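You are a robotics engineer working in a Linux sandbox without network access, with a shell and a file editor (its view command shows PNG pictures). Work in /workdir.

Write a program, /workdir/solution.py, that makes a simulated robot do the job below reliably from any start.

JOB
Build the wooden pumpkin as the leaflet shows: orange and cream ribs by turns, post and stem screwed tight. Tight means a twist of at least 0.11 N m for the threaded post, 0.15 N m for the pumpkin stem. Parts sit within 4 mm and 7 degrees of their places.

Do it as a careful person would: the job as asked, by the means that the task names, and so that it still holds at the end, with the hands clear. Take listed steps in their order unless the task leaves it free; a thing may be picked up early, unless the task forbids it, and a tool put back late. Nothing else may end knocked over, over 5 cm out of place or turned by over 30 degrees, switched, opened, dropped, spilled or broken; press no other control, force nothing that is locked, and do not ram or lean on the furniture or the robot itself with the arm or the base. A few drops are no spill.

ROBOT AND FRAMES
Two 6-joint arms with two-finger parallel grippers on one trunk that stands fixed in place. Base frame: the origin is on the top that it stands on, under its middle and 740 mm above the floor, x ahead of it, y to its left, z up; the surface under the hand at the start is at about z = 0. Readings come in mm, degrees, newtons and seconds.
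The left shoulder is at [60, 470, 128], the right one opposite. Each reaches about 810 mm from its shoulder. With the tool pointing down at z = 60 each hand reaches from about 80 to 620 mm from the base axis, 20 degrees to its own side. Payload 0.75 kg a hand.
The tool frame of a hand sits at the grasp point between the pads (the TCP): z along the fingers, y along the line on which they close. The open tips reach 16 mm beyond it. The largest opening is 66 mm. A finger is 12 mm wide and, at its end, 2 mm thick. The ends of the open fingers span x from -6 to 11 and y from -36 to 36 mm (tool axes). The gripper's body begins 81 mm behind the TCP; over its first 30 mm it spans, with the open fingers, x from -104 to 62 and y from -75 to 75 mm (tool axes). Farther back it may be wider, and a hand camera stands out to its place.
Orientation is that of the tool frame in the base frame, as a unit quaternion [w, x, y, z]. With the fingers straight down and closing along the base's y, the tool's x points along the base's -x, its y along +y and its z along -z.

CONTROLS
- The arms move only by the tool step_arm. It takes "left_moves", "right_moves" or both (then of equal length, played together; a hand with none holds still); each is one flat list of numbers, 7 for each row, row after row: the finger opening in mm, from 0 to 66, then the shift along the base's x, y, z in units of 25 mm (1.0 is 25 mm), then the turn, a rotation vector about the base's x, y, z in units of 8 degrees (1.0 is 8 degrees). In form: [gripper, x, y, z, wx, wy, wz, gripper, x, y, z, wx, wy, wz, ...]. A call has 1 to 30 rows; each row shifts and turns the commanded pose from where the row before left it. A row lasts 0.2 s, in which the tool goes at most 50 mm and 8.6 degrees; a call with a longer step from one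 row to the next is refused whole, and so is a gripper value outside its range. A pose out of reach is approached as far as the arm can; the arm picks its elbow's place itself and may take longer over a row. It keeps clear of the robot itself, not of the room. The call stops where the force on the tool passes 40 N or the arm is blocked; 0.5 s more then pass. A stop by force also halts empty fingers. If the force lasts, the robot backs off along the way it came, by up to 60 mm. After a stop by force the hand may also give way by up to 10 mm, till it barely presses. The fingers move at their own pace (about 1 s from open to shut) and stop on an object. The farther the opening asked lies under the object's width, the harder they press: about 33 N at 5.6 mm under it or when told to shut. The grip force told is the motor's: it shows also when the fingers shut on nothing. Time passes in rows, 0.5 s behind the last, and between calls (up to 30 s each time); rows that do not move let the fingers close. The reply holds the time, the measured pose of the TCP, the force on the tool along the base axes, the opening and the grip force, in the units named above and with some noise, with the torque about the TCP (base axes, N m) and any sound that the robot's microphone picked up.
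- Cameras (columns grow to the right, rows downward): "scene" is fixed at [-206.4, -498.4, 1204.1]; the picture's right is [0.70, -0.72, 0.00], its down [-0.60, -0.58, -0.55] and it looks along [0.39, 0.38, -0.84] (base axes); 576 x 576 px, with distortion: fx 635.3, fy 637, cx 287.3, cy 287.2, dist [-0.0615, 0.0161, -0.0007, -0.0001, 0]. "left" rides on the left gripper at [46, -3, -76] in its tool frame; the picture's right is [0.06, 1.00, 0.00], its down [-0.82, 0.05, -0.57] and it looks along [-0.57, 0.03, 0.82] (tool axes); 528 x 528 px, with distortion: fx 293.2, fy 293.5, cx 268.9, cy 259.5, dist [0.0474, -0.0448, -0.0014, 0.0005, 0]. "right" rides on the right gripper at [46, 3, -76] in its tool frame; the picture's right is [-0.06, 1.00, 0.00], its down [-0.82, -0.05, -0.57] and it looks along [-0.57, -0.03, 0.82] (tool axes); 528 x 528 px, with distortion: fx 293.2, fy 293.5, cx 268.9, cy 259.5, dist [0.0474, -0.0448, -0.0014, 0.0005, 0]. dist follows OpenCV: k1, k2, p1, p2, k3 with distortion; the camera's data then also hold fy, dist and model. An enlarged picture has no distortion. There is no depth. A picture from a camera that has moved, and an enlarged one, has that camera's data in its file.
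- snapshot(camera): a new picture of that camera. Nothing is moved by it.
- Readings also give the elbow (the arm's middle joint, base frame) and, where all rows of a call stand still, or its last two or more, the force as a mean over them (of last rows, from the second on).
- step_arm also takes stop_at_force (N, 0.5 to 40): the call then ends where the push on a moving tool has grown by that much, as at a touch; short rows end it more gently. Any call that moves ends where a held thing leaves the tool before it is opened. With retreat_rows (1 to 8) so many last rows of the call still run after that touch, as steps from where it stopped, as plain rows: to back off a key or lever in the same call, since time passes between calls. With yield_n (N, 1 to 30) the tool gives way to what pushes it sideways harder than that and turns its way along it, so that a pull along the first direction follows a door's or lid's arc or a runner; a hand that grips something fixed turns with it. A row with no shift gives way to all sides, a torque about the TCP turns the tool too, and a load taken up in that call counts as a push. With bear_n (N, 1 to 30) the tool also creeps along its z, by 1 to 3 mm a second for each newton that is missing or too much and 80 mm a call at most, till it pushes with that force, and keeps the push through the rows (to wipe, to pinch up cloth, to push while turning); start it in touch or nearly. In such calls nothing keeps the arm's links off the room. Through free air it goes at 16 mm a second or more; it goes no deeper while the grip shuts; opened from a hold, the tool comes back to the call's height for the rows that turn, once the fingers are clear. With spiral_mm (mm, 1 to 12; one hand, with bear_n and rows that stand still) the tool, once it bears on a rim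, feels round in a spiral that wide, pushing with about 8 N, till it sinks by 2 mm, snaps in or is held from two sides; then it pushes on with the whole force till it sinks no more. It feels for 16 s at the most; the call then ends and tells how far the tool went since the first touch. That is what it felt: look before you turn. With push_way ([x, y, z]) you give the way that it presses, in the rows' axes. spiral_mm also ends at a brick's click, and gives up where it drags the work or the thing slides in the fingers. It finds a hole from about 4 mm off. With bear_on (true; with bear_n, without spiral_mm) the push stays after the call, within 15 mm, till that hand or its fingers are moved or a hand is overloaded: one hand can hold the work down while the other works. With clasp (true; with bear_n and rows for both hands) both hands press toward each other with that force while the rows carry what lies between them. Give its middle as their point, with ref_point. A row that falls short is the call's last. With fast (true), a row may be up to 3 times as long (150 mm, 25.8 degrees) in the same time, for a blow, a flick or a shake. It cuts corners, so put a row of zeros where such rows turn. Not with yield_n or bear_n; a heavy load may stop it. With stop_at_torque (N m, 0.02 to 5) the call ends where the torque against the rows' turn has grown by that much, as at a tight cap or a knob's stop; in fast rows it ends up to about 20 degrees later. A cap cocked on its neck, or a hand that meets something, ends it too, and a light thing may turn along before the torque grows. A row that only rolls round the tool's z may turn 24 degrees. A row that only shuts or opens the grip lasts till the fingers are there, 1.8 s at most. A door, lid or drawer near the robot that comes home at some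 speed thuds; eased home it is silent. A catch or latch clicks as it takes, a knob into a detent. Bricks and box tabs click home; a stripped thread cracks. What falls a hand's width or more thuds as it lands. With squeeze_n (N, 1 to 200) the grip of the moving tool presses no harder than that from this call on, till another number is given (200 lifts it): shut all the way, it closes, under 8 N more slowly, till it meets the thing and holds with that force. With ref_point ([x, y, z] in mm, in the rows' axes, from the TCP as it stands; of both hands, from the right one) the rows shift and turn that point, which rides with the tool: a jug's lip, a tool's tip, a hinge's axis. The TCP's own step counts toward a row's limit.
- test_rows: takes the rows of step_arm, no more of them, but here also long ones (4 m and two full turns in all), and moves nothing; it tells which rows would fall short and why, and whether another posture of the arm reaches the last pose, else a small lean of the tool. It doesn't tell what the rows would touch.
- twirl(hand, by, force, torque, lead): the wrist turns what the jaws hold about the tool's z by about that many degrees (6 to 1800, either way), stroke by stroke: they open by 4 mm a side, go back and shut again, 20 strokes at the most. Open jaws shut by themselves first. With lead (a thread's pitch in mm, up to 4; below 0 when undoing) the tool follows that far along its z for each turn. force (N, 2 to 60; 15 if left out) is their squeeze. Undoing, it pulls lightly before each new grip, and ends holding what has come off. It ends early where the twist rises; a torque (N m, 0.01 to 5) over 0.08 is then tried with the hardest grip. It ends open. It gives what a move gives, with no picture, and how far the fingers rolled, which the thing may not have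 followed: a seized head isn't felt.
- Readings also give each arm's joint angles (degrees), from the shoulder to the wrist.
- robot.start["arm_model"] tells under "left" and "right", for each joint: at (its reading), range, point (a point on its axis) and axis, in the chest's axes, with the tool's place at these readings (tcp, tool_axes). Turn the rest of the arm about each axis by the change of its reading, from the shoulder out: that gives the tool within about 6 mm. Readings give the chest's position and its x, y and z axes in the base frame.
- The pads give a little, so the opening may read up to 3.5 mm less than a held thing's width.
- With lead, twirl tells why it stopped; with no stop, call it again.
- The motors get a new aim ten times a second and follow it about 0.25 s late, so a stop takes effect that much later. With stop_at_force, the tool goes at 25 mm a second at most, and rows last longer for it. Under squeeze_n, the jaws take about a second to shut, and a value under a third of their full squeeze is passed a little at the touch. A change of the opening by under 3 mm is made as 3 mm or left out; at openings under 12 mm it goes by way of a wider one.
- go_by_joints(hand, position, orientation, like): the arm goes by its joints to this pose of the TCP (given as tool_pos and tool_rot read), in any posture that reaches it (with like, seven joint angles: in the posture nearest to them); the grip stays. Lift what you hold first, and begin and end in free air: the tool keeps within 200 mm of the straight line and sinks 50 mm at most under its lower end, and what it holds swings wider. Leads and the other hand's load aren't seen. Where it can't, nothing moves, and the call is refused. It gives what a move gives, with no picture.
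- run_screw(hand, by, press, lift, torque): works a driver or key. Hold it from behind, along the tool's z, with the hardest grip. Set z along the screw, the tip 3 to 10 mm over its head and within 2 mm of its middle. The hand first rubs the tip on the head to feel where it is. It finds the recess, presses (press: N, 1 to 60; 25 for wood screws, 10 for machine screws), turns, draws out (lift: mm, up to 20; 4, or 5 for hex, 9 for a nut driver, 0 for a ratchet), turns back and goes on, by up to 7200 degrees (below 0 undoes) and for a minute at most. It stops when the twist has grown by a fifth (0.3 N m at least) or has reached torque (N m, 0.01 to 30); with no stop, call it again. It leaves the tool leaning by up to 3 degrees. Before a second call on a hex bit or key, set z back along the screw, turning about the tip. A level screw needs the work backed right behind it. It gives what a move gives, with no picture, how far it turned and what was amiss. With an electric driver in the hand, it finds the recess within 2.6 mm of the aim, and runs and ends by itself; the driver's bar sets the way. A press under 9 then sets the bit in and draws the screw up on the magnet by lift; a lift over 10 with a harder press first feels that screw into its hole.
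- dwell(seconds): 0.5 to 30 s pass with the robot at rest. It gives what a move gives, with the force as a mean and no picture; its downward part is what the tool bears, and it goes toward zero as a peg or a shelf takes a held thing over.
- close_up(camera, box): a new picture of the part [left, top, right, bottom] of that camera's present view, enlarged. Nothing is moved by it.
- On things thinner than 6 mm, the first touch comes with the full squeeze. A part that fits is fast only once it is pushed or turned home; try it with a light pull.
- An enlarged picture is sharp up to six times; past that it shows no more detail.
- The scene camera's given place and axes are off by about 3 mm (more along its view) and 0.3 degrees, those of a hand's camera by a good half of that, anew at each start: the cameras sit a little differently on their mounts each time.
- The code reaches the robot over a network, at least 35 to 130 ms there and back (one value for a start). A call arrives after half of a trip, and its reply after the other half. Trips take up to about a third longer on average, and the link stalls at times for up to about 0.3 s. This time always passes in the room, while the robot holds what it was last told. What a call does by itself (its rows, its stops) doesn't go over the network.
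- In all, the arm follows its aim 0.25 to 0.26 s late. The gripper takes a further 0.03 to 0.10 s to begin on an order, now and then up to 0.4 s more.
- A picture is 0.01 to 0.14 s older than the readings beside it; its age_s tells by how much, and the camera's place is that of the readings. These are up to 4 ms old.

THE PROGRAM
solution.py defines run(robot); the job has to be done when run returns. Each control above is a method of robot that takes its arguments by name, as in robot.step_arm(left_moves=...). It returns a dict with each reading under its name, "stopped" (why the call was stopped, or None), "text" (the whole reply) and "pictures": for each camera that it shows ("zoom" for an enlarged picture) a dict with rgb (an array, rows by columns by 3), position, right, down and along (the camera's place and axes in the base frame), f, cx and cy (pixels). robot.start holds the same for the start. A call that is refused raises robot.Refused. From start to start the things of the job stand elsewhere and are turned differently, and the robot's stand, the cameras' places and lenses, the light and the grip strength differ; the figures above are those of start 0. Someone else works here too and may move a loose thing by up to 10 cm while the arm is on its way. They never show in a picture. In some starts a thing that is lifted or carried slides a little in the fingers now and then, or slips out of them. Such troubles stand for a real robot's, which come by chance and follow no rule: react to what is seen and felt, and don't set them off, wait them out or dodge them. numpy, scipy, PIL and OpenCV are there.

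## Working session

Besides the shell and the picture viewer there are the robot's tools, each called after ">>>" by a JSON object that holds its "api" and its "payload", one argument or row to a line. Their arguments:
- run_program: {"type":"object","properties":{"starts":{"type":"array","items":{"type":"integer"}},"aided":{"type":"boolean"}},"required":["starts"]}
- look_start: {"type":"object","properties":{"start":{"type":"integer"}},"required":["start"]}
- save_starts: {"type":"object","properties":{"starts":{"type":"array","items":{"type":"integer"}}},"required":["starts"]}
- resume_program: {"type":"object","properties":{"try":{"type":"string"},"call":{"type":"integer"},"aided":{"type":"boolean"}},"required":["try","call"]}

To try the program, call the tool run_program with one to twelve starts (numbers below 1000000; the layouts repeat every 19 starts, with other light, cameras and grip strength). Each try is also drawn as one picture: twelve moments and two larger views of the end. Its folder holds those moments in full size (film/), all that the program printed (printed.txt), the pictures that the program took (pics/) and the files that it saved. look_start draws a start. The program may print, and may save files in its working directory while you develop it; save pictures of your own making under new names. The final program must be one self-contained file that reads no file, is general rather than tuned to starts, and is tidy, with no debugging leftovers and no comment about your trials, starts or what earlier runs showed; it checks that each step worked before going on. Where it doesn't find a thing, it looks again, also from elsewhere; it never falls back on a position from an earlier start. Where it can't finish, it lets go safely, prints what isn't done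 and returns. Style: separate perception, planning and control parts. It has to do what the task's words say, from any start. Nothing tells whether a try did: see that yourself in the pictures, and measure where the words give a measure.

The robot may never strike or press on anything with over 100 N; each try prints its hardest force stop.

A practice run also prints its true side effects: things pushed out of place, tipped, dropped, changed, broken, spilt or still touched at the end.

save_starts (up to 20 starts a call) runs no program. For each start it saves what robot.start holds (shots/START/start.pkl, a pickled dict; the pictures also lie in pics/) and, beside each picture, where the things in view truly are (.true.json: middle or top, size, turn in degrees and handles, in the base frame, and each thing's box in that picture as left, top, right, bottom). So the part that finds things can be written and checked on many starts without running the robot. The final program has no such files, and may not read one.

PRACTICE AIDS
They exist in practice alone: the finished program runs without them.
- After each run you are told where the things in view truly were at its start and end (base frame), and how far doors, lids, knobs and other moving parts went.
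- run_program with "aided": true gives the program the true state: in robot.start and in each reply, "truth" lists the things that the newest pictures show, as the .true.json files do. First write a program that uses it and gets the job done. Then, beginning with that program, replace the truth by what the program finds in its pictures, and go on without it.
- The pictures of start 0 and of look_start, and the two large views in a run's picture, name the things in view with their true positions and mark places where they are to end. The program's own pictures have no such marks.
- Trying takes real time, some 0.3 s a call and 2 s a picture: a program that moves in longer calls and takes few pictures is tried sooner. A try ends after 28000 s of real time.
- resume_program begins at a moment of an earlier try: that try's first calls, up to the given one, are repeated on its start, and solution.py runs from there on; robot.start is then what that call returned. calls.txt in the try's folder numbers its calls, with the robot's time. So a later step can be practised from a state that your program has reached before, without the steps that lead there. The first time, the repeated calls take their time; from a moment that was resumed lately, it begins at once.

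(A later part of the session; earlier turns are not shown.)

```bash
cd /workdir && cat src/l_hands.py
```

```text
# =====================================================================================
# Planning: which hands take a part to its place, and how they hold it
# =====================================================================================

Leg = namedtuple("Leg", "cost arm grasp")
LIFT, HOVER = 30.0, 16.0


class Planner:
    """Chooses arms and grasps. A route is the legs that a part passes through, from hand to hand."""
    HAND_OVER_COST = 8.0

    def __init__(self, world, arms, random):
        self.world, self.arms, self.random = world, arms, random

    def best_hold(self, arm, part, grasp, places, rise):
        """The best way for an arm to hold a part by a grasp at one of the places, if there is any."""
        return clear_hold(holds(arm.chain, part.kind, [grasp], places, rise)[0], arm.chain,
                          self.world.bodies(without=[part]))

    def hold(self, arm, part, grasp, places, rise):
        hold = self.best_hold(arm, part, grasp, places, rise)
        if hold is None:
            raise Trouble(f"the {arm.side} hand has no room to hold the {part.name}")
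        return hold

    def legs(self, part, grasps, places, rise):
        """The arms and grasps that hold a part at one of the places, best first."""
        bodies = self.world.bodies(without=[part])
        found = [(arm, clear_hold(choices, arm.chain, bodies))
                 for arm in self.arms for choices in holds(arm.chain, part.kind, grasps, places, rise)]
        return sorted((Leg(hold.cost + hold.grasp.cost, arm, hold.grasp) for arm, hold in found if hold), key=first)

    def direct(self, part, places):
        """The best arm and grasp that take a part from where it is to one of the places."""
        kind, bodies, options = part.kind, self.world.bodies(without=[part]), []
        for arm in self.arms:
            picks = holds(arm.chain, kind, kind.firm_grasps, [part.world()], LIFT)
            puts = holds(arm.chain, kind, kind.firm_grasps, places, kind.depth + HOVER)
            options += [(grasp.cost + pick[0].cost + put[0].cost, arm, grasp, pick, put)
                        for grasp, pick, put in zip(kind.firm_grasps, picks, puts) if pick and put]
        best = Leg(np.inf, None, None)
        for least, arm, grasp, *ends in sorted(options, key=first):
            if least < best.cost:
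                ends = [clear_hold(choices, arm.chain, bodies) for choices in ends]
                if all(ends):
                    best = min(best, Leg(grasp.cost + ends[0].cost + ends[1].cost, arm, grasp), key=first)
        return best

    def meeting(self, part, giver, taker):
        """The taker's grasp and both arms' postures for passing a part from one leg to the next, if that can be."""
        bodies = self.world.bodies(without=[part])
        spaces = [Space(leg.arm.chain, opening_for(leg.grasp), bodies, ()) for leg in (giver, taker)]
        grasps = (taker.grasp._replace(place=spin @ taker.grasp.place) for spin in part.kind.turns[::3])
        for taken in (grasp for grasp in grasps if leave_room(giver.grasp, grasp)):
            for postures in meetings(giver.arm.chain, giver.grasp, taker.arm.chain, taken, self.random):
                balls = [arm_balls(space.chain, joints[0], space.opening) for space, joints in zip(spaces, postures)]
                limbs = len(UPPER_ARM) + len(FOREARM)
                if (min(gaps(balls[0][:limbs], balls[1]), gaps(balls[0], balls[1][:limbs])) > Space.MARGIN
                        and all(space.clearance(joints).min() > 30 for space, joints in zip(spaces, postures))):
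                    return taken, *postures
        return None

    def route(self, part, places, holder):
        """The best route that takes a part to one of the places, from where it is or from the arm that holds it."""
        kind, rise = part.kind, part.kind.depth + HOVER
        if holder:
            hold = self.best_hold(holder, part, holder.held_grasp(), places, rise)
            direct = Leg(hold.cost if hold and hold.grasp.firm else np.inf, holder, holder.held_grasp())
        else:
            direct = self.direct(part, places)
        if direct.cost < self.HAND_OVER_COST:
            return [direct]
        picks = [direct._replace(cost=0.0)] if holder else self.legs(part, kind.grasps, [part.world()], LIFT)[:50]
        puts = self.legs(part, kind.firm_grasps, places, rise)[:50]
        vias = [Leg(grasp.cost / 4, arm, grasp) for arm in self.arms
                for grasp in kind.firm_grasps[::1 + len(kind.grasps) // 60]]
        order, reached = itertools.count(), set()
        queue = sorted((leg.cost, next(order), [leg]) for leg in [direct, *picks] if leg.cost < np.inf)
        while queue:
            cost, _, route = heapq.heappop(queue)
            last = route[-1]
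            if id(last) in reached or len(route) > 1 and not self.meeting(part, *route[-2:]):
                continue
            if any(last is leg for leg in [direct, *puts]):
                return route
            reached.add(id(last))
            for leg in (leg for leg in vias + puts if leg.arm is not last.arm):
                heapq.heappush(queue, (cost + leg.cost + self.HAND_OVER_COST, next(order), [*route, leg]))
        raise Trouble(f"no hand can take the {part.name} to its place")


# =====================================================================================
# Control: picking a part up and putting it in its place
# =====================================================================================

def mouth(part, onto, seat):
    """Where a part's tip is as it begins to go in."""
    return carry(onto.world() @ seat, part.kind.tip) + part.kind.depth * UP


def unjamming(part):
    """The lean toward its holder's middle at which a flat part draws out without the holder hanging on its tenon."""
    lean = 0.0 if part.kind.round else 2.0 * np.sign(part.home[1, 3])
    return shift(z=-part.kind.depth / 2) @ turn(x=lean) @ shift(z=part.kind.depth / 2)


class Hands(Cell):
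    """Handles one part at a time. A seat is a part's pose in the frame of the thing that takes it."""
    STROKE, FULL_TWIST = 160.0, 0.21
    NUDGES = (0, 0), (0, 0), (0, 0), (0, 1.3), (0, -1.3), (1.3, 0), (-1.3, 0)

    def __init__(self, robot):
        super().__init__(robot)
        self.planner = Planner(self.world, self.arms, self.random)

    def inspect(self, arm, part, near):
        """Go and look at a part with the arm's camera."""
        for joints in self.vantages(arm, thinned(part.points(), 30), near)[:2]:
            self.travel(arm, joints)
            if self.eyes.look_at(arm, part):
                return
        self.miss(part)

    def miss(self, part):
        self.world.lose(part)
        raise Trouble(f"the {part.name} is not where it was")

    def close_in(self, arm, tool):
        """Bring the open fingers straight on to a pose of the tool."""
        arm.settle(tool @ BACK_OFF, within=2.0)
        arm.slide(tool @ shift(z=-6))
        arm.glide(tool[:3, 3])
        if carry(tool, FINGERTIPS)[2] < 3:
            arm.touch_down()

    def reach_for(self, arm, part, grasp, bias=np.eye(4)):
        """Bring the open fingers round a part, as if that were moved by `bias` in its own frame."""
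        self.inspect(arm, part, self.planner.hold(arm, part, grasp, [part.world()], LIFT).joints[1])
        hold = self.planner.hold(arm, part, grasp, [part.world()], LIFT)
        tool = inverse(part.world()) @ hold.place @ grasp.place
        arm.grip(opening_for(grasp))
        self.travel(arm, hold.joints[1])
        if not self.eyes.look_at(arm, part):
            self.miss(part)
        self.close_in(arm, part.world() @ bias @ tool)

    def pick(self, part, leg):
        """Take a part and lift it. Where its holder comes along, set both down again."""
        arm, holder = leg.arm, self.world.carrier(part)
        self.reach_for(arm, part, leg.grasp, unjamming(part) if holder is part.holder else np.eye(4))
        arm.take(part, leg.grasp)
        start = arm.tool.world()
        arm.glide(start[:3, 3] + 18 * UP, within=3.0, free=False)
        arm.slide(shift(z=LIFT - 18) @ arm.tool.world())
        if holder is part.holder and self.eyes.has_risen(arm, holder, LIFT):
            arm.slide(shift(z=6) @ start)
            arm.glide(start[:3, 3], within=1.5, free=False)
            self.release(arm, holder.frame)
            raise Trouble(f"the {part.name} sticks in the {holder.name}")

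    def hand_over(self, part, leg):
        """Pass a part from the hand that holds it to the other one."""
        giver, taker = self.other(leg.arm), leg.arm
        meeting = self.planner.meeting(part, Leg(0.0, giver, giver.held_grasp()), leg)
        if meeting is None:
            raise Trouble(f"the hands can't meet at the {part.name}")
        grasp, giving, taking = meeting
        self.travel(giver, giving[0])
        taker.grip(opening_for(grasp))
        self.travel(taker, taking[1])
        for back in (BACK_OFF, shift(z=-30)):
            fit = self.eyes.gauge(part, part, carry(part.world(), grasp.place[:3, 3]))
            if fit.support(part.body) < 0.45:
                raise Trouble(f"the {part.name} does not show in the {giver.side} hand")
            taker.settle(part.world() @ grasp.place @ back, within=1.5)
        taker.slide(part.world() @ grasp.place @ shift(z=-6))
        taker.glide(carry(part.world(), grasp.place[:3, 3]))
        taker.take(part, grasp)
        giver.let_go()
        giver.slide(giver.tool.world() @ BACK_OFF @ BACK_OFF)

    def fetch(self, part, places):
        """Get a part into a hand that can take it to one of the places. Gives that arm."""
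        if self.world.carrier(part) in self.world.missing:
            raise Trouble(f"the {part.name} is not to be seen")
        holder = self.eyes.holder(part)
        route = self.planner.route(part, places, holder)
        if not holder:
            self.pick(part, route[0])
        for leg in route[1:]:
            self.hand_over(part, leg)
        return route[-1].arm

    def watch(self, arm, target, line):
        """Take the other arm to where it sees the lower end of the held part from the side, at best along a line."""
        watcher, part = self.other(arm), arm.part
        points = part.points()
        points = np.r_[thinned(points[points[:, 2] < points[:, 2].min() + 35], 20), target + 6 * np.eye(3)]
        swept = np.r_[arm.balls(), arm.balls() - [0, 0, 40, 0], arm.balls() + [0, 0, 40, 0]]
        self.look_toward(watcher, points, others=swept,
                         facing=lambda ways: 0.6 * np.abs(ways @ line) + 0.4 * from_side(ways))

    def offset(self, part, onto, seat):
        """Where the part's tip is from the mouth of its place."""
        return carry(part.world(), part.kind.tip) - mouth(part, onto, seat)

    def aim(self, arm, onto, seat, gap):
        """Bring the held part's tip right over its place, `gap` above it, by the joints' readings."""
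        kind = arm.part.kind
        arm.settle(shift(z=kind.depth + gap) @ onto.world() @ seat @ inverse(arm.in_hand()),
                   carry(arm.in_hand(), kind.tip))

    def gauge(self, part, onto, seat, loose=()):
        """Measure a part against its place. Tells how well the part shows, up to 1."""
        fit = self.eyes.gauge(part, onto, mouth(part, onto, seat), loose)
        carrier = self.world.carrier(onto)
        if fit.support(*(thing.body for thing in self.world.group(carrier) if thing is not part)) < 0.4:
            self.eyes.undo(fit)
            raise Trouble(f"the {carrier.name} is not where it was")
        return fit.support(part.body)

    def align(self, arm, onto, seat, gap, within):
        """Aim till the cameras confirm it."""
        part = arm.part
        for _ in range(4):
            if self.gauge(part, onto, seat) < 0.45:
                raise Trouble(f"the {part.name} does not show in the {arm.side} hand")
            offset = self.offset(part, onto, seat)
            turned = to_twist(part.world() @ inverse(onto.world() @ seat))[3:]
            if length(offset[:2]) < within and abs(offset[2] - gap) < max(1.5, gap / 3) and np.abs(turned).max() < 1.2:
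                return
            self.aim(arm, onto, seat, gap)

    def hover(self, arm, onto, seats):
        """Bring the held part over one of the seats. Gives that seat."""
        part, kind = arm.part, arm.part.kind
        hold = self.planner.hold(arm, part, arm.held_grasp(), [onto.world() @ seat for seat in seats], kind.depth + HOVER)
        seat = inverse(onto.world()) @ hold.place
        self.travel(arm, hold.joints[2])
        self.watch(arm, mouth(part, onto, seat), arm.tool.world()[:3, 1])
        self.align(arm, onto, seat, HOVER, within=2.0)
        return seat

    def press_in(self, arm, onto, seat):
        """Lower the held part, steering its tip, till it stops; tell how deep it has gone."""
        part = arm.part
        tip = carry(arm.in_hand(), part.kind.tip)
        for _ in range(50):
            x, y, gap = self.offset(part, onto, seat)
            if gap < -part.kind.depth - 2:
                break
            if gap < -2.5:
                arm.creep((0, 0, -3), tip)
            elif gap > 1 and np.hypot(x, y) > 0.9 + 0.3 * max(gap - 3, 0):
                arm.creep((-x, -y, np.clip(3 - gap, -2, 1)), tip, free=gap > 2)
            else:
                arm.creep((-x, -y, -2), tip)
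            if arm.overtravel() > (5 if gap > -3 else 7):
                break
        return -self.offset(part, onto, seat)[2]

    def insert(self, arm, onto, seat):
        """Put the held part in. Where it meets a rim, look from another side; then try a little to each side."""
        part, depth, target = arm.part, arm.part.kind.entry, mouth(arm.part, onto, seat)
        for count, nudge in enumerate(self.NUDGES):
            arm.ease()
            self.aim(arm, onto, seat, 5)
            if count in (1, 2):
                self.watch(arm, target, unit(np.cross(target - self.other(arm).eye.world()[:3, 3], UP)))
            self.gauge(part, onto, seat)
            if self.press_in(arm, onto, seat @ shift(*nudge)) > depth - 2:
                self.gauge(part, onto, seat)
                if -self.offset(part, onto, seat)[2] > depth - 2:
                    return
        raise Trouble(f"the {part.name} does not go in")

    def release(self, arm, frame):
        """Leave the held part on a frame, or on the table."""
        arm.ease()
        arm.part.frame.attach(frame)
        arm.let_go()
        arm.slide(arm.tool.world() @ BACK_OFF)

    def off_seat(self, part, onto, seat):
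        """How far the cameras show a part to be from a seat, in mm and degrees."""
        part.frame.parent, part.frame.local = onto.frame, seat
        if self.gauge(part, onto, seat, loose=[part]) < 0.45:
            self.miss(part)
        return to_twist(inverse(seat) @ part.frame.local)

    def check_seated(self, part, onto, seat):
        off = self.off_seat(part, onto, seat)
        if length(off[:2]) > 5 or abs(off[2]) > 2.8 or length(off[3:]) > 5.5:
            self.world.unmount(part)
            raise Trouble(f"the {part.name} does not sit right")

    def mount(self, part, onto, seats):
        """Put a part in one of the seats; a screw only as far as it goes without turning."""
        arm = self.fetch(part, [onto.world() @ seat for seat in seats])
        seat = self.hover(arm, onto, seats)
        self.insert(arm, onto, seat)
        self.release(arm, onto.frame)
        self.check_seated(part, onto, shift(z=part.kind.depth - part.kind.entry) @ seat)
        self.world.mounted[part] = seat

    def reach_down(self, part):
        """Bring a hand upright round a part, with room to turn. Gives the arm and its grasp."""
        legs = self.planner.legs(part, [grasp for grasp in part.kind.grasps if grasp.cost == 0], [part.world()], LIFT)
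        if not legs:
            raise Trouble(f"no hand reaches the {part.name} from above")
        _, arm, grasp = legs[0]
        if gaps(self.other(arm).balls(), np.array([[*carry(part.world(), grasp.place[:3, 3]) + 130 * UP, 130]])) < 0:
            self.park(self.other(arm))
        self.reach_for(arm, part, grasp)
        return arm, grasp

    def stroke(self, arm, friction):
        """Turn the gripped part till the wrist is at its end; once it turns hard, only a little further.

        Gives the highest twist that the part has borne, and whether it turned hard.
        """
        twists, end, hard = [0.0], self.STROKE, False
        while arm.command[5] < end and np.mean(twists[-2:]) < self.FULL_TWIST:
            step = 4 if hard or len(twists) < 4 or max(twists[-2:]) > 0.08 else 20
            try:
                twists.append(arm.roll(min(arm.command[5] + step, end), step=8) - friction)
            except Stop:
                hard = True
                break
            if np.mean(twists[-2:]) > 0.1:
                end, hard = min(end, arm.command[5] + 16), True
        return np.convolve(twists, [0.5, 0.5]).max(), hard

    def screw_down(self, part, onto):
        """Turn a mounted part till it bears the full twist, or the fingers keep slipping, or the base turns along.

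        Gives the highest twist that it has borne.
        """
        seat, borne, hard_strokes = self.world.mounted[part], 0.0, 0
        arm, grasp = self.reach_down(part)
        arm.roll(-self.STROKE)
        friction = np.mean([arm.roll(arm.command[5] + 4) for _ in range(8)][1:])
        base, hard = self.world.base.world(), False
        for _ in range(12):
            arm.roll(-40 + 9 * hard_strokes if hard else -self.STROKE)
            self.gauge(part, onto, seat)
            if abs(to_twist(inverse(base) @ self.world.base.world())[5]) > 6:
                break
            tool = upright(onto.world() @ seat) @ grasp.place
            tool[:2, 3] = carry(part.world(), grasp.place[:3, 3])[:2]
            arm.settle(tool @ turn(z=bearing((inverse(tool) @ arm.tool.world())[:3, 0])), within=0.7)
            arm.grip(0.0)
            arm.creep((0, 0, -3))
            twist, hard = self.stroke(arm, friction)
            borne, hard_strokes = max(borne, twist), hard_strokes + 1 if hard else 0
            arm.ease()
            arm.grip(opening_for(grasp))
            if borne >= self.FULL_TWIST or hard_strokes == 4:
                break
        arm.slide(arm.tool.world() @ BACK_OFF)
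        self.look_toward(arm, thinned(part.points(), 30), facing=from_side)
        if borne < 0.1 or self.off_seat(part, onto, seat)[2] > 2.5:
            raise Trouble(f"the {part.name} does not screw down")
        return borne

    def swivel(self, part, by):
        """Turn a mounted part by some degrees about its upright axis."""
        arm, grasp = self.reach_down(part)
        arm.grip(0.0)
        goal = arm.read[5] - by
        for _ in range(3):
            arm.roll(arm.command[5] + goal - arm.read[5], step=4)
        arm.grip(opening_for(grasp))
        arm.slide(arm.tool.world() @ BACK_OFF)

    def withdraw(self, arm):
        """Take a hand off whatever it was at."""
        slipped = arm.part and not arm.holding()
        if slipped:
            self.world.lose(arm.part)
            arm.part = None
        arm.ease()
        if not arm.part and arm.opening < arm.gap + 1 < OPEN - 3:
            arm.grip(min(OPEN, arm.gap + 20))
        if slipped or self.space(arm).clearance(arm.joints)[0] < 12:
            arm.slide(shift(z=LIFT) @ arm.tool.world() if arm.part else arm.tool.world() @ BACK_OFF)

    def put_back(self, arm):
        """Return the held part to its holder."""
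        part = arm.part
        self.insert(arm, part.holder, self.hover(arm, part.holder, [part.home]))
        self.release(arm, part.holder.frame)

    def set_down(self, arm):
        """Lower the held part on to a free spot of the table and let it go."""
        part, spots = arm.part, ground_spots(*Eyes.TABLE, 60)
        for body in self.world.bodies(without=[part]):
            spots = spots[body.shape.distance(carry(inverse(body.world()), spots)) > part.body.shape.radius]
        rest = pose(part.world()[:3, :3], (part.world()[2, 3] - part.points()[:, 2].min() + 3) * UP)
        hold = self.planner.hold(arm, part, arm.held_grasp(),
                                 [shift(*spot) @ turned for spot in spots for turned in spun(rest, 90)], LIFT)
        self.travel(arm, hold.joints[2])
        arm.slide(hold.place @ hold.grasp.place)
        self.release(arm, None)
```

```bash
cd /workdir && cat src/j_eyes.py src/k_cell.py
```

```text
# =====================================================================================
# Perception: keeping the world in line with what the cameras show
# =====================================================================================

class Camera:
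    """The scene camera, or the one on an arm."""

    def __init__(self, robot, name, arm=None):
        picture = robot.start["pictures"][name]
        self.robot, self.name = robot, name
        self.frame = arm.eye if arm else Frame(picture_pose(picture))
        self.lens = View(picture, self.frame, np.zeros(3) if arm else None)

    def faces(self, point):
        return self.lens.contains(self.lens.project(point))

    def view(self, points=None, margin=12.0):
        """A new picture: the whole one, or an enlarged one of these points."""
        if points is None:
            picture = self.robot.snapshot(camera=self.name)["pictures"][self.name]
        else:
            size = self.lens.size[0]
            pixels = np.clip(self.lens.project(points), 0, size)
            half = np.ptp(pixels, axis=0).max() / 2 + margin * self.lens.scale(points.mean(0))
            half = np.clip(half, size / 12, size / 2 - 1)
            middle = np.clip((pixels.min(0) + pixels.max(0)) / 2, half, size - half)
            box = np.r_[middle - half, middle + half].tolist()
            picture = self.robot.close_up(camera=self.name, box=box)["pictures"]["zoom"]
        return View(picture, self.frame, self.lens.table_colour)


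class Eyes:
    """Finds things and measures their poses, and with them those of the hands."""
    HAND_SLACK = (1.5, 1.5, 1.5, 0.5, 0.5, 0.5)
    SCENE_SLACK = (0.5, 0.5, 2, 0.1, 0.1, 0.05)
    RANGE_SLACK = (0, 0, 10, 0, 0, 0)
    PAD_SLACK = (3, 1, 3, 1, 4, 1)
    SEATED_SLACK = (0.3, 0.3, 0.5, 1, 1, 1)
    SCREW_SLACK = (0.3, 0.3, 1, 0.3, 0.3, 0)
    LOOSE_SLACK = (4, 4, 4, 5, 5, 5)
    TABLE = (330, 0), (330, 560)

    def __init__(self, robot, world, arms):
        self.world, self.arms = world, arms
        self.scene = Camera(robot, "scene")
        self.cameras = {arm: Camera(robot, arm.side, arm) for arm in arms}

    def balls(self):
        return np.concatenate([arm.balls() for arm in self.arms])

    def holder(self, thing):
        return next((arm for arm in self.arms if arm.pads is thing.frame.parent), None)

    def fit(self, views, things, reach=4.0, loose=()):
        """Fit things, the hands that hold or see them and the scene camera to the views."""
        slacks = {}
        for thing in things:
            holder = self.holder(thing)
            if holder:
                slacks.update({holder.pads: self.PAD_SLACK, holder.tool: self.HAND_SLACK})
            elif thing in loose or thing.askew and thing.frame.parent is None:
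                slacks[thing.frame] = self.LOOSE_SLACK * np.array([1, 1, 1, 1, 1, not thing.kind.round])
            elif thing.frame.parent:
                seat = self.world.mounted.get(thing, thing.home)
                thing.frame.local = seat @ from_twist(0.8 * to_twist(inverse(seat) @ thing.frame.local))
                slacks[thing.frame] = self.SCREW_SLACK if thing.kind.round else self.SEATED_SLACK
            else:
                steep = np.abs(thing.world()[2, :3]) > 0.9
                slacks[thing.frame] = np.r_[reach * ~steep, 2 * reach * steep]
        for view in views:
            if view.frame.parent:
                slacks[view.frame.parent] = self.HAND_SLACK
            elif len(views) > 1:
                slacks[view.frame] = self.SCENE_SLACK
            elif self.world.base in things:
                slacks[view.frame] = self.RANGE_SLACK
        fit = Fit(views, [body for thing in things for body in thing.bodies], slacks,
                  Blockers(self.world.bodies(), self.balls()), reach)
        for arm in self.arms:
            arm.keep_fit()
        return fit

    def restore(self, frames, places):
        for frame, place in zip(frames, places):
            frame.local = place
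        for arm in self.arms:
            arm.keep_fit()

    def undo(self, fit):
        self.restore(fit.frames, fit.starts)

    def searcher(self, view, thing, floors=()):
        """A search for a thing, with what it bears, where the view shows nothing else that is known.

        It may lie on the bodies `floors`, so these count only where they show their own colour.
        """
        group = self.world.group(thing)
        others = self.world.bodies(without=group)
        taken = view.covered([body for body in others if body.material and body not in floors])
        for body in set(floors) & set(others):
            taken |= view.covered([body]) & (view.mask(body.material) > 0.15 * view.mask(thing.body.material))
        return Search(view, thing.frame, [member.body for member in group], view.covered(others, self.balls()), taken)

    def search(self, view, thing, area):
        """Scores and poses of a thing on the table, best first."""
        search, rests = self.searcher(view, thing), thing.kind.rests
        if len(self.world.group(thing)) > 1:
            rests = spun(rests[0], 12)
        found = search.on_ground(rests, area)
        sides_up = {tuple(place[2].round(1)): place for _, place in found[::-1]}
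        places = distinct([place for _, place in found[:5]] + list(sides_up.values()))
        steps = [search.step / 2, search.step / 2, 0, 0, 0, 6 * (len(rests) > 1)]
        return ranked(polish([search], place, steps, pose(place[:3, :3].T)) for place in places) or [(0.0, None)]

    def search_askew(self, views, part, area):
        """Scores and poses of a part that leans on something or has dropped straight down, best first."""
        floors = [thing.body for thing in (self.world.base, *self.world.holders)]
        searches, middle = [self.searcher(view, part, floors) for view in views], part.body.shape.middle
        rests = [pose(turned, (8 - ((part.kind.points - middle) @ turned[2]).min()) * UP) @ shift(*-middle)
                 for turned in Rotation.random(1500, random_state=0).as_matrix()]
        places = [place for _, place in searches[0].on_ground(rests, area)[:16]]
        places += [shift(z=-drop) @ part.world() for drop in (0, 15, 30)]
        steps = [0.7 * searches[0].step] * 3 + [8, 8, 8 * (not part.kind.round)]
        return ranked(polish(searches, place, steps, shift(*middle)) for place in places)

    def in_sight(self, thing):
        """Whether the scene camera should see most of a thing and what it bears."""
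        group = self.world.group(thing)
        points = np.concatenate([thinned(member.points(), 20) for member in group])
        blockers = Blockers(self.world.bodies(without=group), self.balls())
        return blockers.hide(points, self.scene.lens.eye()).mean() < 0.3

    def measure(self, views, thing):
        """Fit a thing that stands free, with what it bears, to some views. Tells how well it shows, up to 1."""
        group = self.world.group(thing)
        fit = self.fit(views, group, reach=9)
        if thing.kind.slots and len(group) == 1 and fit.support(thing.body, rims=True) < 0.5:
            by = slot_bearing(views[0], thing.world(), *thing.kind.slots)
            thing.frame.put(thing.world() @ turn(z=wrap(by, 360 / thing.kind.slots[2])))
            fit = self.fit(views, group, reach=3)
        rims = [fit.support(thing.body, rims=True)] if thing.kind.slots and len(group) == 1 else []
        return np.mean([fit.support(member.body) for member in group] + rims) * (thing.points()[:, 2].min() > -6)

    def confirm(self, cameras, thing, places, least=0.45):
        """Put a thing at the best of some poses close together and tell how well it shows; 0 if under `least`."""
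        group, results = self.world.group(thing), []
        frames = [member.frame for member in group] + [self.scene.frame] + [arm.tool for arm in self.arms]
        starts = [frame.local for frame in frames]
        thing.frame.put(places[0])
        points = np.concatenate([member.points() for member in group])
        views = [camera.view(points, margin=25) for camera in cameras]
        for place in places:
            thing.frame.put(place)
            results.append((self.measure(views, thing), [frame.local for frame in frames]))
            self.restore(frames, starts)
        support, found = max(results, key=first)
        if support < least:
            return 0.0
        self.restore(frames, found)
        return support

    def confirm_best(self, cameras, thing, found, least=0.45):
        """Confirm a thing at the best of the poses that a search has found, or at a good one beside it."""
        best, middle = found[0][0], thing.body.shape.middle
        if best < 0.2:
            return 0.0
        places = [place for score, place in found
                  if score > 0.7 * best and length(carry(place, middle) - carry(found[0][1], middle)) < 30]
        return self.confirm(cameras, thing, distinct(places)[:8], least)

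    def at_home(self, camera, part):
        """Put a part back in its holder if it shows there; say whether it does."""
        if part.holder is None or part.holder in self.world.missing:
            return False
        last = part.world()
        part.frame.parent, part.frame.local = part.holder.frame, part.home
        fit = self.fit([camera.view(np.r_[part.points(), part.holder.points()])], self.world.group(part.holder))
        shows = fit.support(part.body) > 0.55
        if not shows:
            self.undo(fit)
            part.frame.parent, part.frame.local = None, last
        return shows

    def spot(self, camera, view, thing, area):
        """Put a thing where it shows in an area, and say whether it does. Only a hand's camera sees it askew."""
        thing.askew = False
        support = self.confirm_best([camera], thing, self.search(view, thing, area))
        if support < 0.7 and thing.kind.grasps and camera is not self.scene:
            thing.askew = True
            found = self.search_askew([view, self.scene.view()], thing, area)
            thing.askew = bool(self.confirm_best([camera, self.scene], thing, found, max(support + 0.05, 0.55)))
        return support > 0 or thing.askew

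    def find(self, camera, area=TABLE):
        """Look for the missing things in one picture. Those that show best are taken first."""
        view, missing = camera.view(), self.world.missing
        scores = {thing: self.search(view, thing, area)[0][0] + thing.body.shape.radius / 200 for thing in missing}
        for thing in sorted(missing, key=lambda thing: (thing.holder is None, scores[thing]), reverse=True):
            missing.remove(thing)
            if not (self.at_home(camera, thing) or self.spot(camera, view, thing, area)):
                missing.append(thing)

    def note_leaflet(self):
        view = self.scene.view()
        outline = find_leaflet(view, view.covered(balls=self.balls()))
        if outline is not None:
            self.world.place_leaflet(outline)

    def sight_base(self, arm):
        """Calibrate an arm by where the base shows its camera to be; say whether the base shows."""
        camera, base = self.cameras[arm], self.world.base
        view = camera.view()
        if not camera.lens.table_colour.any():
            view.table_colour = camera.lens.table_colour = view.find_table_colour()
        view.frame = Frame(arm.eye.world())
        search = Search(view, base.frame, [base.body], view.covered(balls=self.balls()))
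        _, place = polish([search], base.world(), (16, 16, 0, 0, 0, 0))
        place = place @ turn(z=wrap(slot_bearing(view, place, *BASE_KIND.slots), 45))
        view.frame.put(base.world() @ inverse(place) @ view.frame.world())
        blockers = Blockers(self.world.bodies(), placed(self.balls(), view.frame.world() @ inverse(arm.eye.world())))
        for reach in (10, 3):
            fit = Fit([view], base.bodies, {view.frame: (25, 25, 25, 6, 6, 6)}, blockers, reach)
        if min(fit.support(base.body), fit.support(base.body, rims=True)) < 0.55:
            return False
        arm.calibration.learn(arm.read, view.frame.world(), np.linalg.inv(fit.information))
        arm.refresh()
        return True

    def aim_scene(self):
        """Correct the scene camera by the base; say whether the base still shows where it was."""
        base = self.world.base
        view = self.scene.view(base.points(), margin=30)
        fit = Fit([view], base.bodies, {view.frame: (3, 3, 5, 0.3, 0.3, 0.3)},
                  Blockers(self.world.bodies(), self.balls()), reach=12)
        shows = max(fit.support(base.body), fit.support(base.body, rims=True)) > 0.5
        if not shows:
            self.undo(fit)
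        return shows

    def look_at(self, arm, part):
        """Measure a part, and what it stands in, from the arm's camera; say whether it shows where it should."""
        carrier = self.world.carrier(part)
        things, points = self.world.group(carrier), np.r_[part.points(), carrier.points()]
        views = [camera.view(points) for camera in [self.cameras[arm]] + [self.scene] * carrier.askew]
        for reach in (4, 9):
            fit = self.fit(views, things, reach)
            if fit.support(part.body, view=views[0]) > 0.55 - 0.01 * reach:
                return True
            self.undo(fit)
        return False

    def has_risen(self, arm, holder, by):
        """Whether a holder shows higher up than where it stood."""
        places = np.array([holder.world(), shift(z=by) @ holder.world()])
        points = np.r_[holder.points(), holder.points() + by * UP]
        views = [camera.view(points) for camera in (self.scene, self.cameras[arm])]
        stayed, risen = np.mean([self.searcher(view, holder).rate(places, 3.0) for view in views], 0)
        return risen > stayed

    def gauge(self, part, onto, target, loose=()):
        """Measure a part against the thing that takes it, near the point `target`, with all the cameras."""
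        things = list(dict.fromkeys([part, *self.world.group(self.world.carrier(onto))]))
        points = np.r_[part.points(), target + 45 * np.r_[np.eye(3)[:2], -np.eye(3)[:2]]]
        views = [camera.view(points) for camera in (self.scene, *self.cameras.values()) if camera.faces(target)]
        fit = self.fit(views, things, 5, loose)
        if fit.support(part.body) < 0.7 and self.holder(part):
            support, pads = fit.support(part.body), self.holder(part).pads
            before = pads.local
            self.trace_slip(views, part)
            fit = self.fit(views, things, 5)
            if fit.support(part.body) < support:
                pads.local = before
                fit = self.fit(views, things, 2)
        return fit

    def trace_slip(self, views, part):
        """Search for how a held part has slid and turned between the pads."""
        pads, pivot = self.holder(part).pads, inverse(part.frame.local)
        searches = [self.searcher(view, part) for view in views]
        starts = [pads.world() @ turn(y=angle) @ part.frame.local for angle in (0, -15, 15)]
        _, place = max((polish(searches, start, (4, 0, 4, 0, 5, 0), pivot) for start in starts), key=first)
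        pads.put(place @ pivot)


# =====================================================================================
# Control: the two arms among the things
# =====================================================================================

def from_above(ways):
    return ways[:, 2] ** 4


def from_side(ways):
    return length(ways[:, :2])


class Cell:
    """Moves the arms clear of all things and of each other, and takes them where they can see."""
    LOOKOUTS = [(x, y * side) for x, y in ((230, 130), (430, 130), (430, 380), (210, 330)) for side in (1, -1)]

    def __init__(self, robot):
        self.arms = [Arm(robot, side) for side in ("left", "right")]
        self.world = World([arm.chain.shoulder for arm in self.arms])
        self.eyes = Eyes(robot, self.world, self.arms)
        self.parks = {arm: parking_postures(arm.chain, self.eyes.scene.lens.eye()) for arm in self.arms}
        self.random = np.random.default_rng(0)

    def other(self, arm):
        return self.arms[1 - self.arms.index(arm)]

    @staticmethod
    def nearest(arms, point):
        return min(arms, key=lambda arm: length(arm.chain.shoulder[:2] - point[:2]))

    def space(self, arm, others=None):
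        load = carry(arm.in_hand(), arm.part.kind.points) if arm.part else np.zeros((0, 3))
        return Space(arm.chain, arm.gap, self.world.bodies(without=[arm.part]),
                     self.other(arm).balls() if others is None else others, load)

    def go(self, arm, goal):
        """Take an arm to a posture if there is a clear way; say whether there is."""
        arm.fall_in_step()
        if travel_length(goal - arm.joints) < 15:
            return True
        space = self.space(arm)
        path = space.path(arm.joints, goal, self.random)
        if path is not None:
            arm.fix = np.eye(4)
            arm.follow(path, space.clearance(path))
        return path is not None

    def park(self, arm, choice=0):
        """Take an arm up and out to its side; with a load it stays over the table."""
        goals = np.roll(self.parks[arm], -choice, 0)
        if arm.part:
            goals[:, 0] = -15 * arm.chain.outward
        if not any(self.go(arm, goal) for goal in goals):
            raise Trouble(f"the {arm.side} arm finds no clear way")

    def travel(self, arm, goal):
        """Take an arm to a posture. The other one, if it is empty, makes way."""
        other = self.other(arm)
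        if other.part or gaps(arm_balls(arm.chain, goal, arm.gap), other.balls()) > Space.MARGIN:
            if self.go(arm, goal):
                return
        if not other.part:
            self.park(other)
            if self.go(arm, goal):
                return
        raise Trouble(f"the {arm.side} arm finds no clear way")

    def vantages(self, arm, points, near, others=None, facing=None, distances=(180, 230, 300)):
        """Postures from which the arm's camera sees the points, best first.

        They should be `near` a posture, clear of the balls `others`, and look a way that `facing` rates highly.
        """
        target, mount = points.mean(0), arm.calibration.mount
        joints, tools = viewpoints(arm.chain, mount, target, distances, (20, 35, 50, 65, 80))
        room = self.space(arm, others).clearance(joints) if len(joints) else np.zeros(0)
        joints, eyes = joints[room > 25], (tools @ mount)[room > 25, :3, 3]
        blockers = Blockers(self.world.bodies(), self.other(arm).balls())
        scores = np.array([1 - blockers.hide(points, eye).mean() for eye in eyes]) * (230 / length(eyes - target)) ** 0.5
        if facing is not None:
            scores *= 0.3 + facing(unit(target - eyes))
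        return joints[np.argsort(travel_length(joints - near) / 4000 + strain(arm.chain, joints) / 30 - scores)]

    def look_toward(self, arm, points, **wishes):
        """Take an empty hand to its best vantage on some points; say whether it has one."""
        vantages = self.vantages(arm, points, arm.joints, **wishes)
        if len(vantages):
            arm.grip(OPEN)
            self.travel(arm, vantages[0])
        return len(vantages) > 0

    def survey(self):
        """Find the things on the table, and learn how the arms and cameras truly stand."""
        for arm in self.arms:
            self.park(arm)
        self.eyes.note_leaflet()
        self.search_by_scene()
        if self.world.base in self.world.missing:
            raise Trouble("the base is not to be seen")
        for arm in self.arms:
            self.calibrate(arm)
        if not self.eyes.aim_scene():
            raise Trouble("the base is not where it was")
        self.take_stock()

    def calibrate(self, arm, wanted=6):
        """Look at the base in postures that differ much."""
        base = self.world.base
        joints, tools = viewpoints(arm.chain, arm.calibration.mount, base.world()[:3, 3], (240, 290),
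                                   (45, 60, 75), (-60, 0, 60))
        good = (self.space(arm).clearance(joints) > 35) & (arm.chain.room(joints) > 8)
        joints, steepness = joints[good], -(tools @ arm.calibration.mount)[good, 2, 2]
        merits, apart = steepness - length(joints[:, 3:]) / 1000, np.full(len(joints), np.inf)
        arm.calibration.sightings.clear()
        for _ in range(2 * wanted):
            goal = joints[np.argmax(merits)]
            self.travel(arm, goal)
            if self.eyes.sight_base(arm) and len(arm.calibration.sightings) == wanted:
                return self.park(arm)
            merits = apart = np.minimum(apart, length((joints - goal) * [2, 2, 2, 1, 1.5, 0.6]))
        raise Trouble(f"the {arm.side} hand's camera does not show the base")

    def take_stock(self):
        """See that the things on the table are still where they were, and look for those that are not.

        A stray part is too small for the scene camera to tell how it lies, so a hand's camera has to see it too.
        """
        world, eyes = self.world, self.eyes
        for thing in world.standing():
            if thing not in world.missing and not thing.askew and eyes.in_sight(thing):
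                if not eyes.confirm([eyes.scene], thing, [thing.world()]):
                    world.lose(thing)
        strays = [thing for thing in world.missing if thing.kind.grasps]
        self.search_by_scene()
        for part in set(strays) & set(world.standing()):
            world.lose(part)
        self.search_by_hands()
        self.search_by_scene()

    def search_by_scene(self):
        """Look for missing things with the scene camera, and with the arms out of its way in several postures."""
        for choice in range(3):
            if self.world.missing:
                for arm in self.arms:
                    self.park(arm, choice)
                self.eyes.find(self.eyes.scene)

    def search_by_hands(self):
        """Look for missing things from above: where they were last seen, and then all over the table."""
        free = [arm for arm in self.arms if not arm.part]
        for middle in [thing.world()[:2, 3] for thing in self.world.missing] + self.LOOKOUTS:
            if self.world.missing and free:
                arm, spots = self.nearest(free, middle), ground_spots(middle, (60, 60), 30)
                if self.look_toward(arm, spots, distances=(300, 360), facing=from_above):
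                    self.eyes.find(self.eyes.cameras[arm], (middle, (190, 190)))
```

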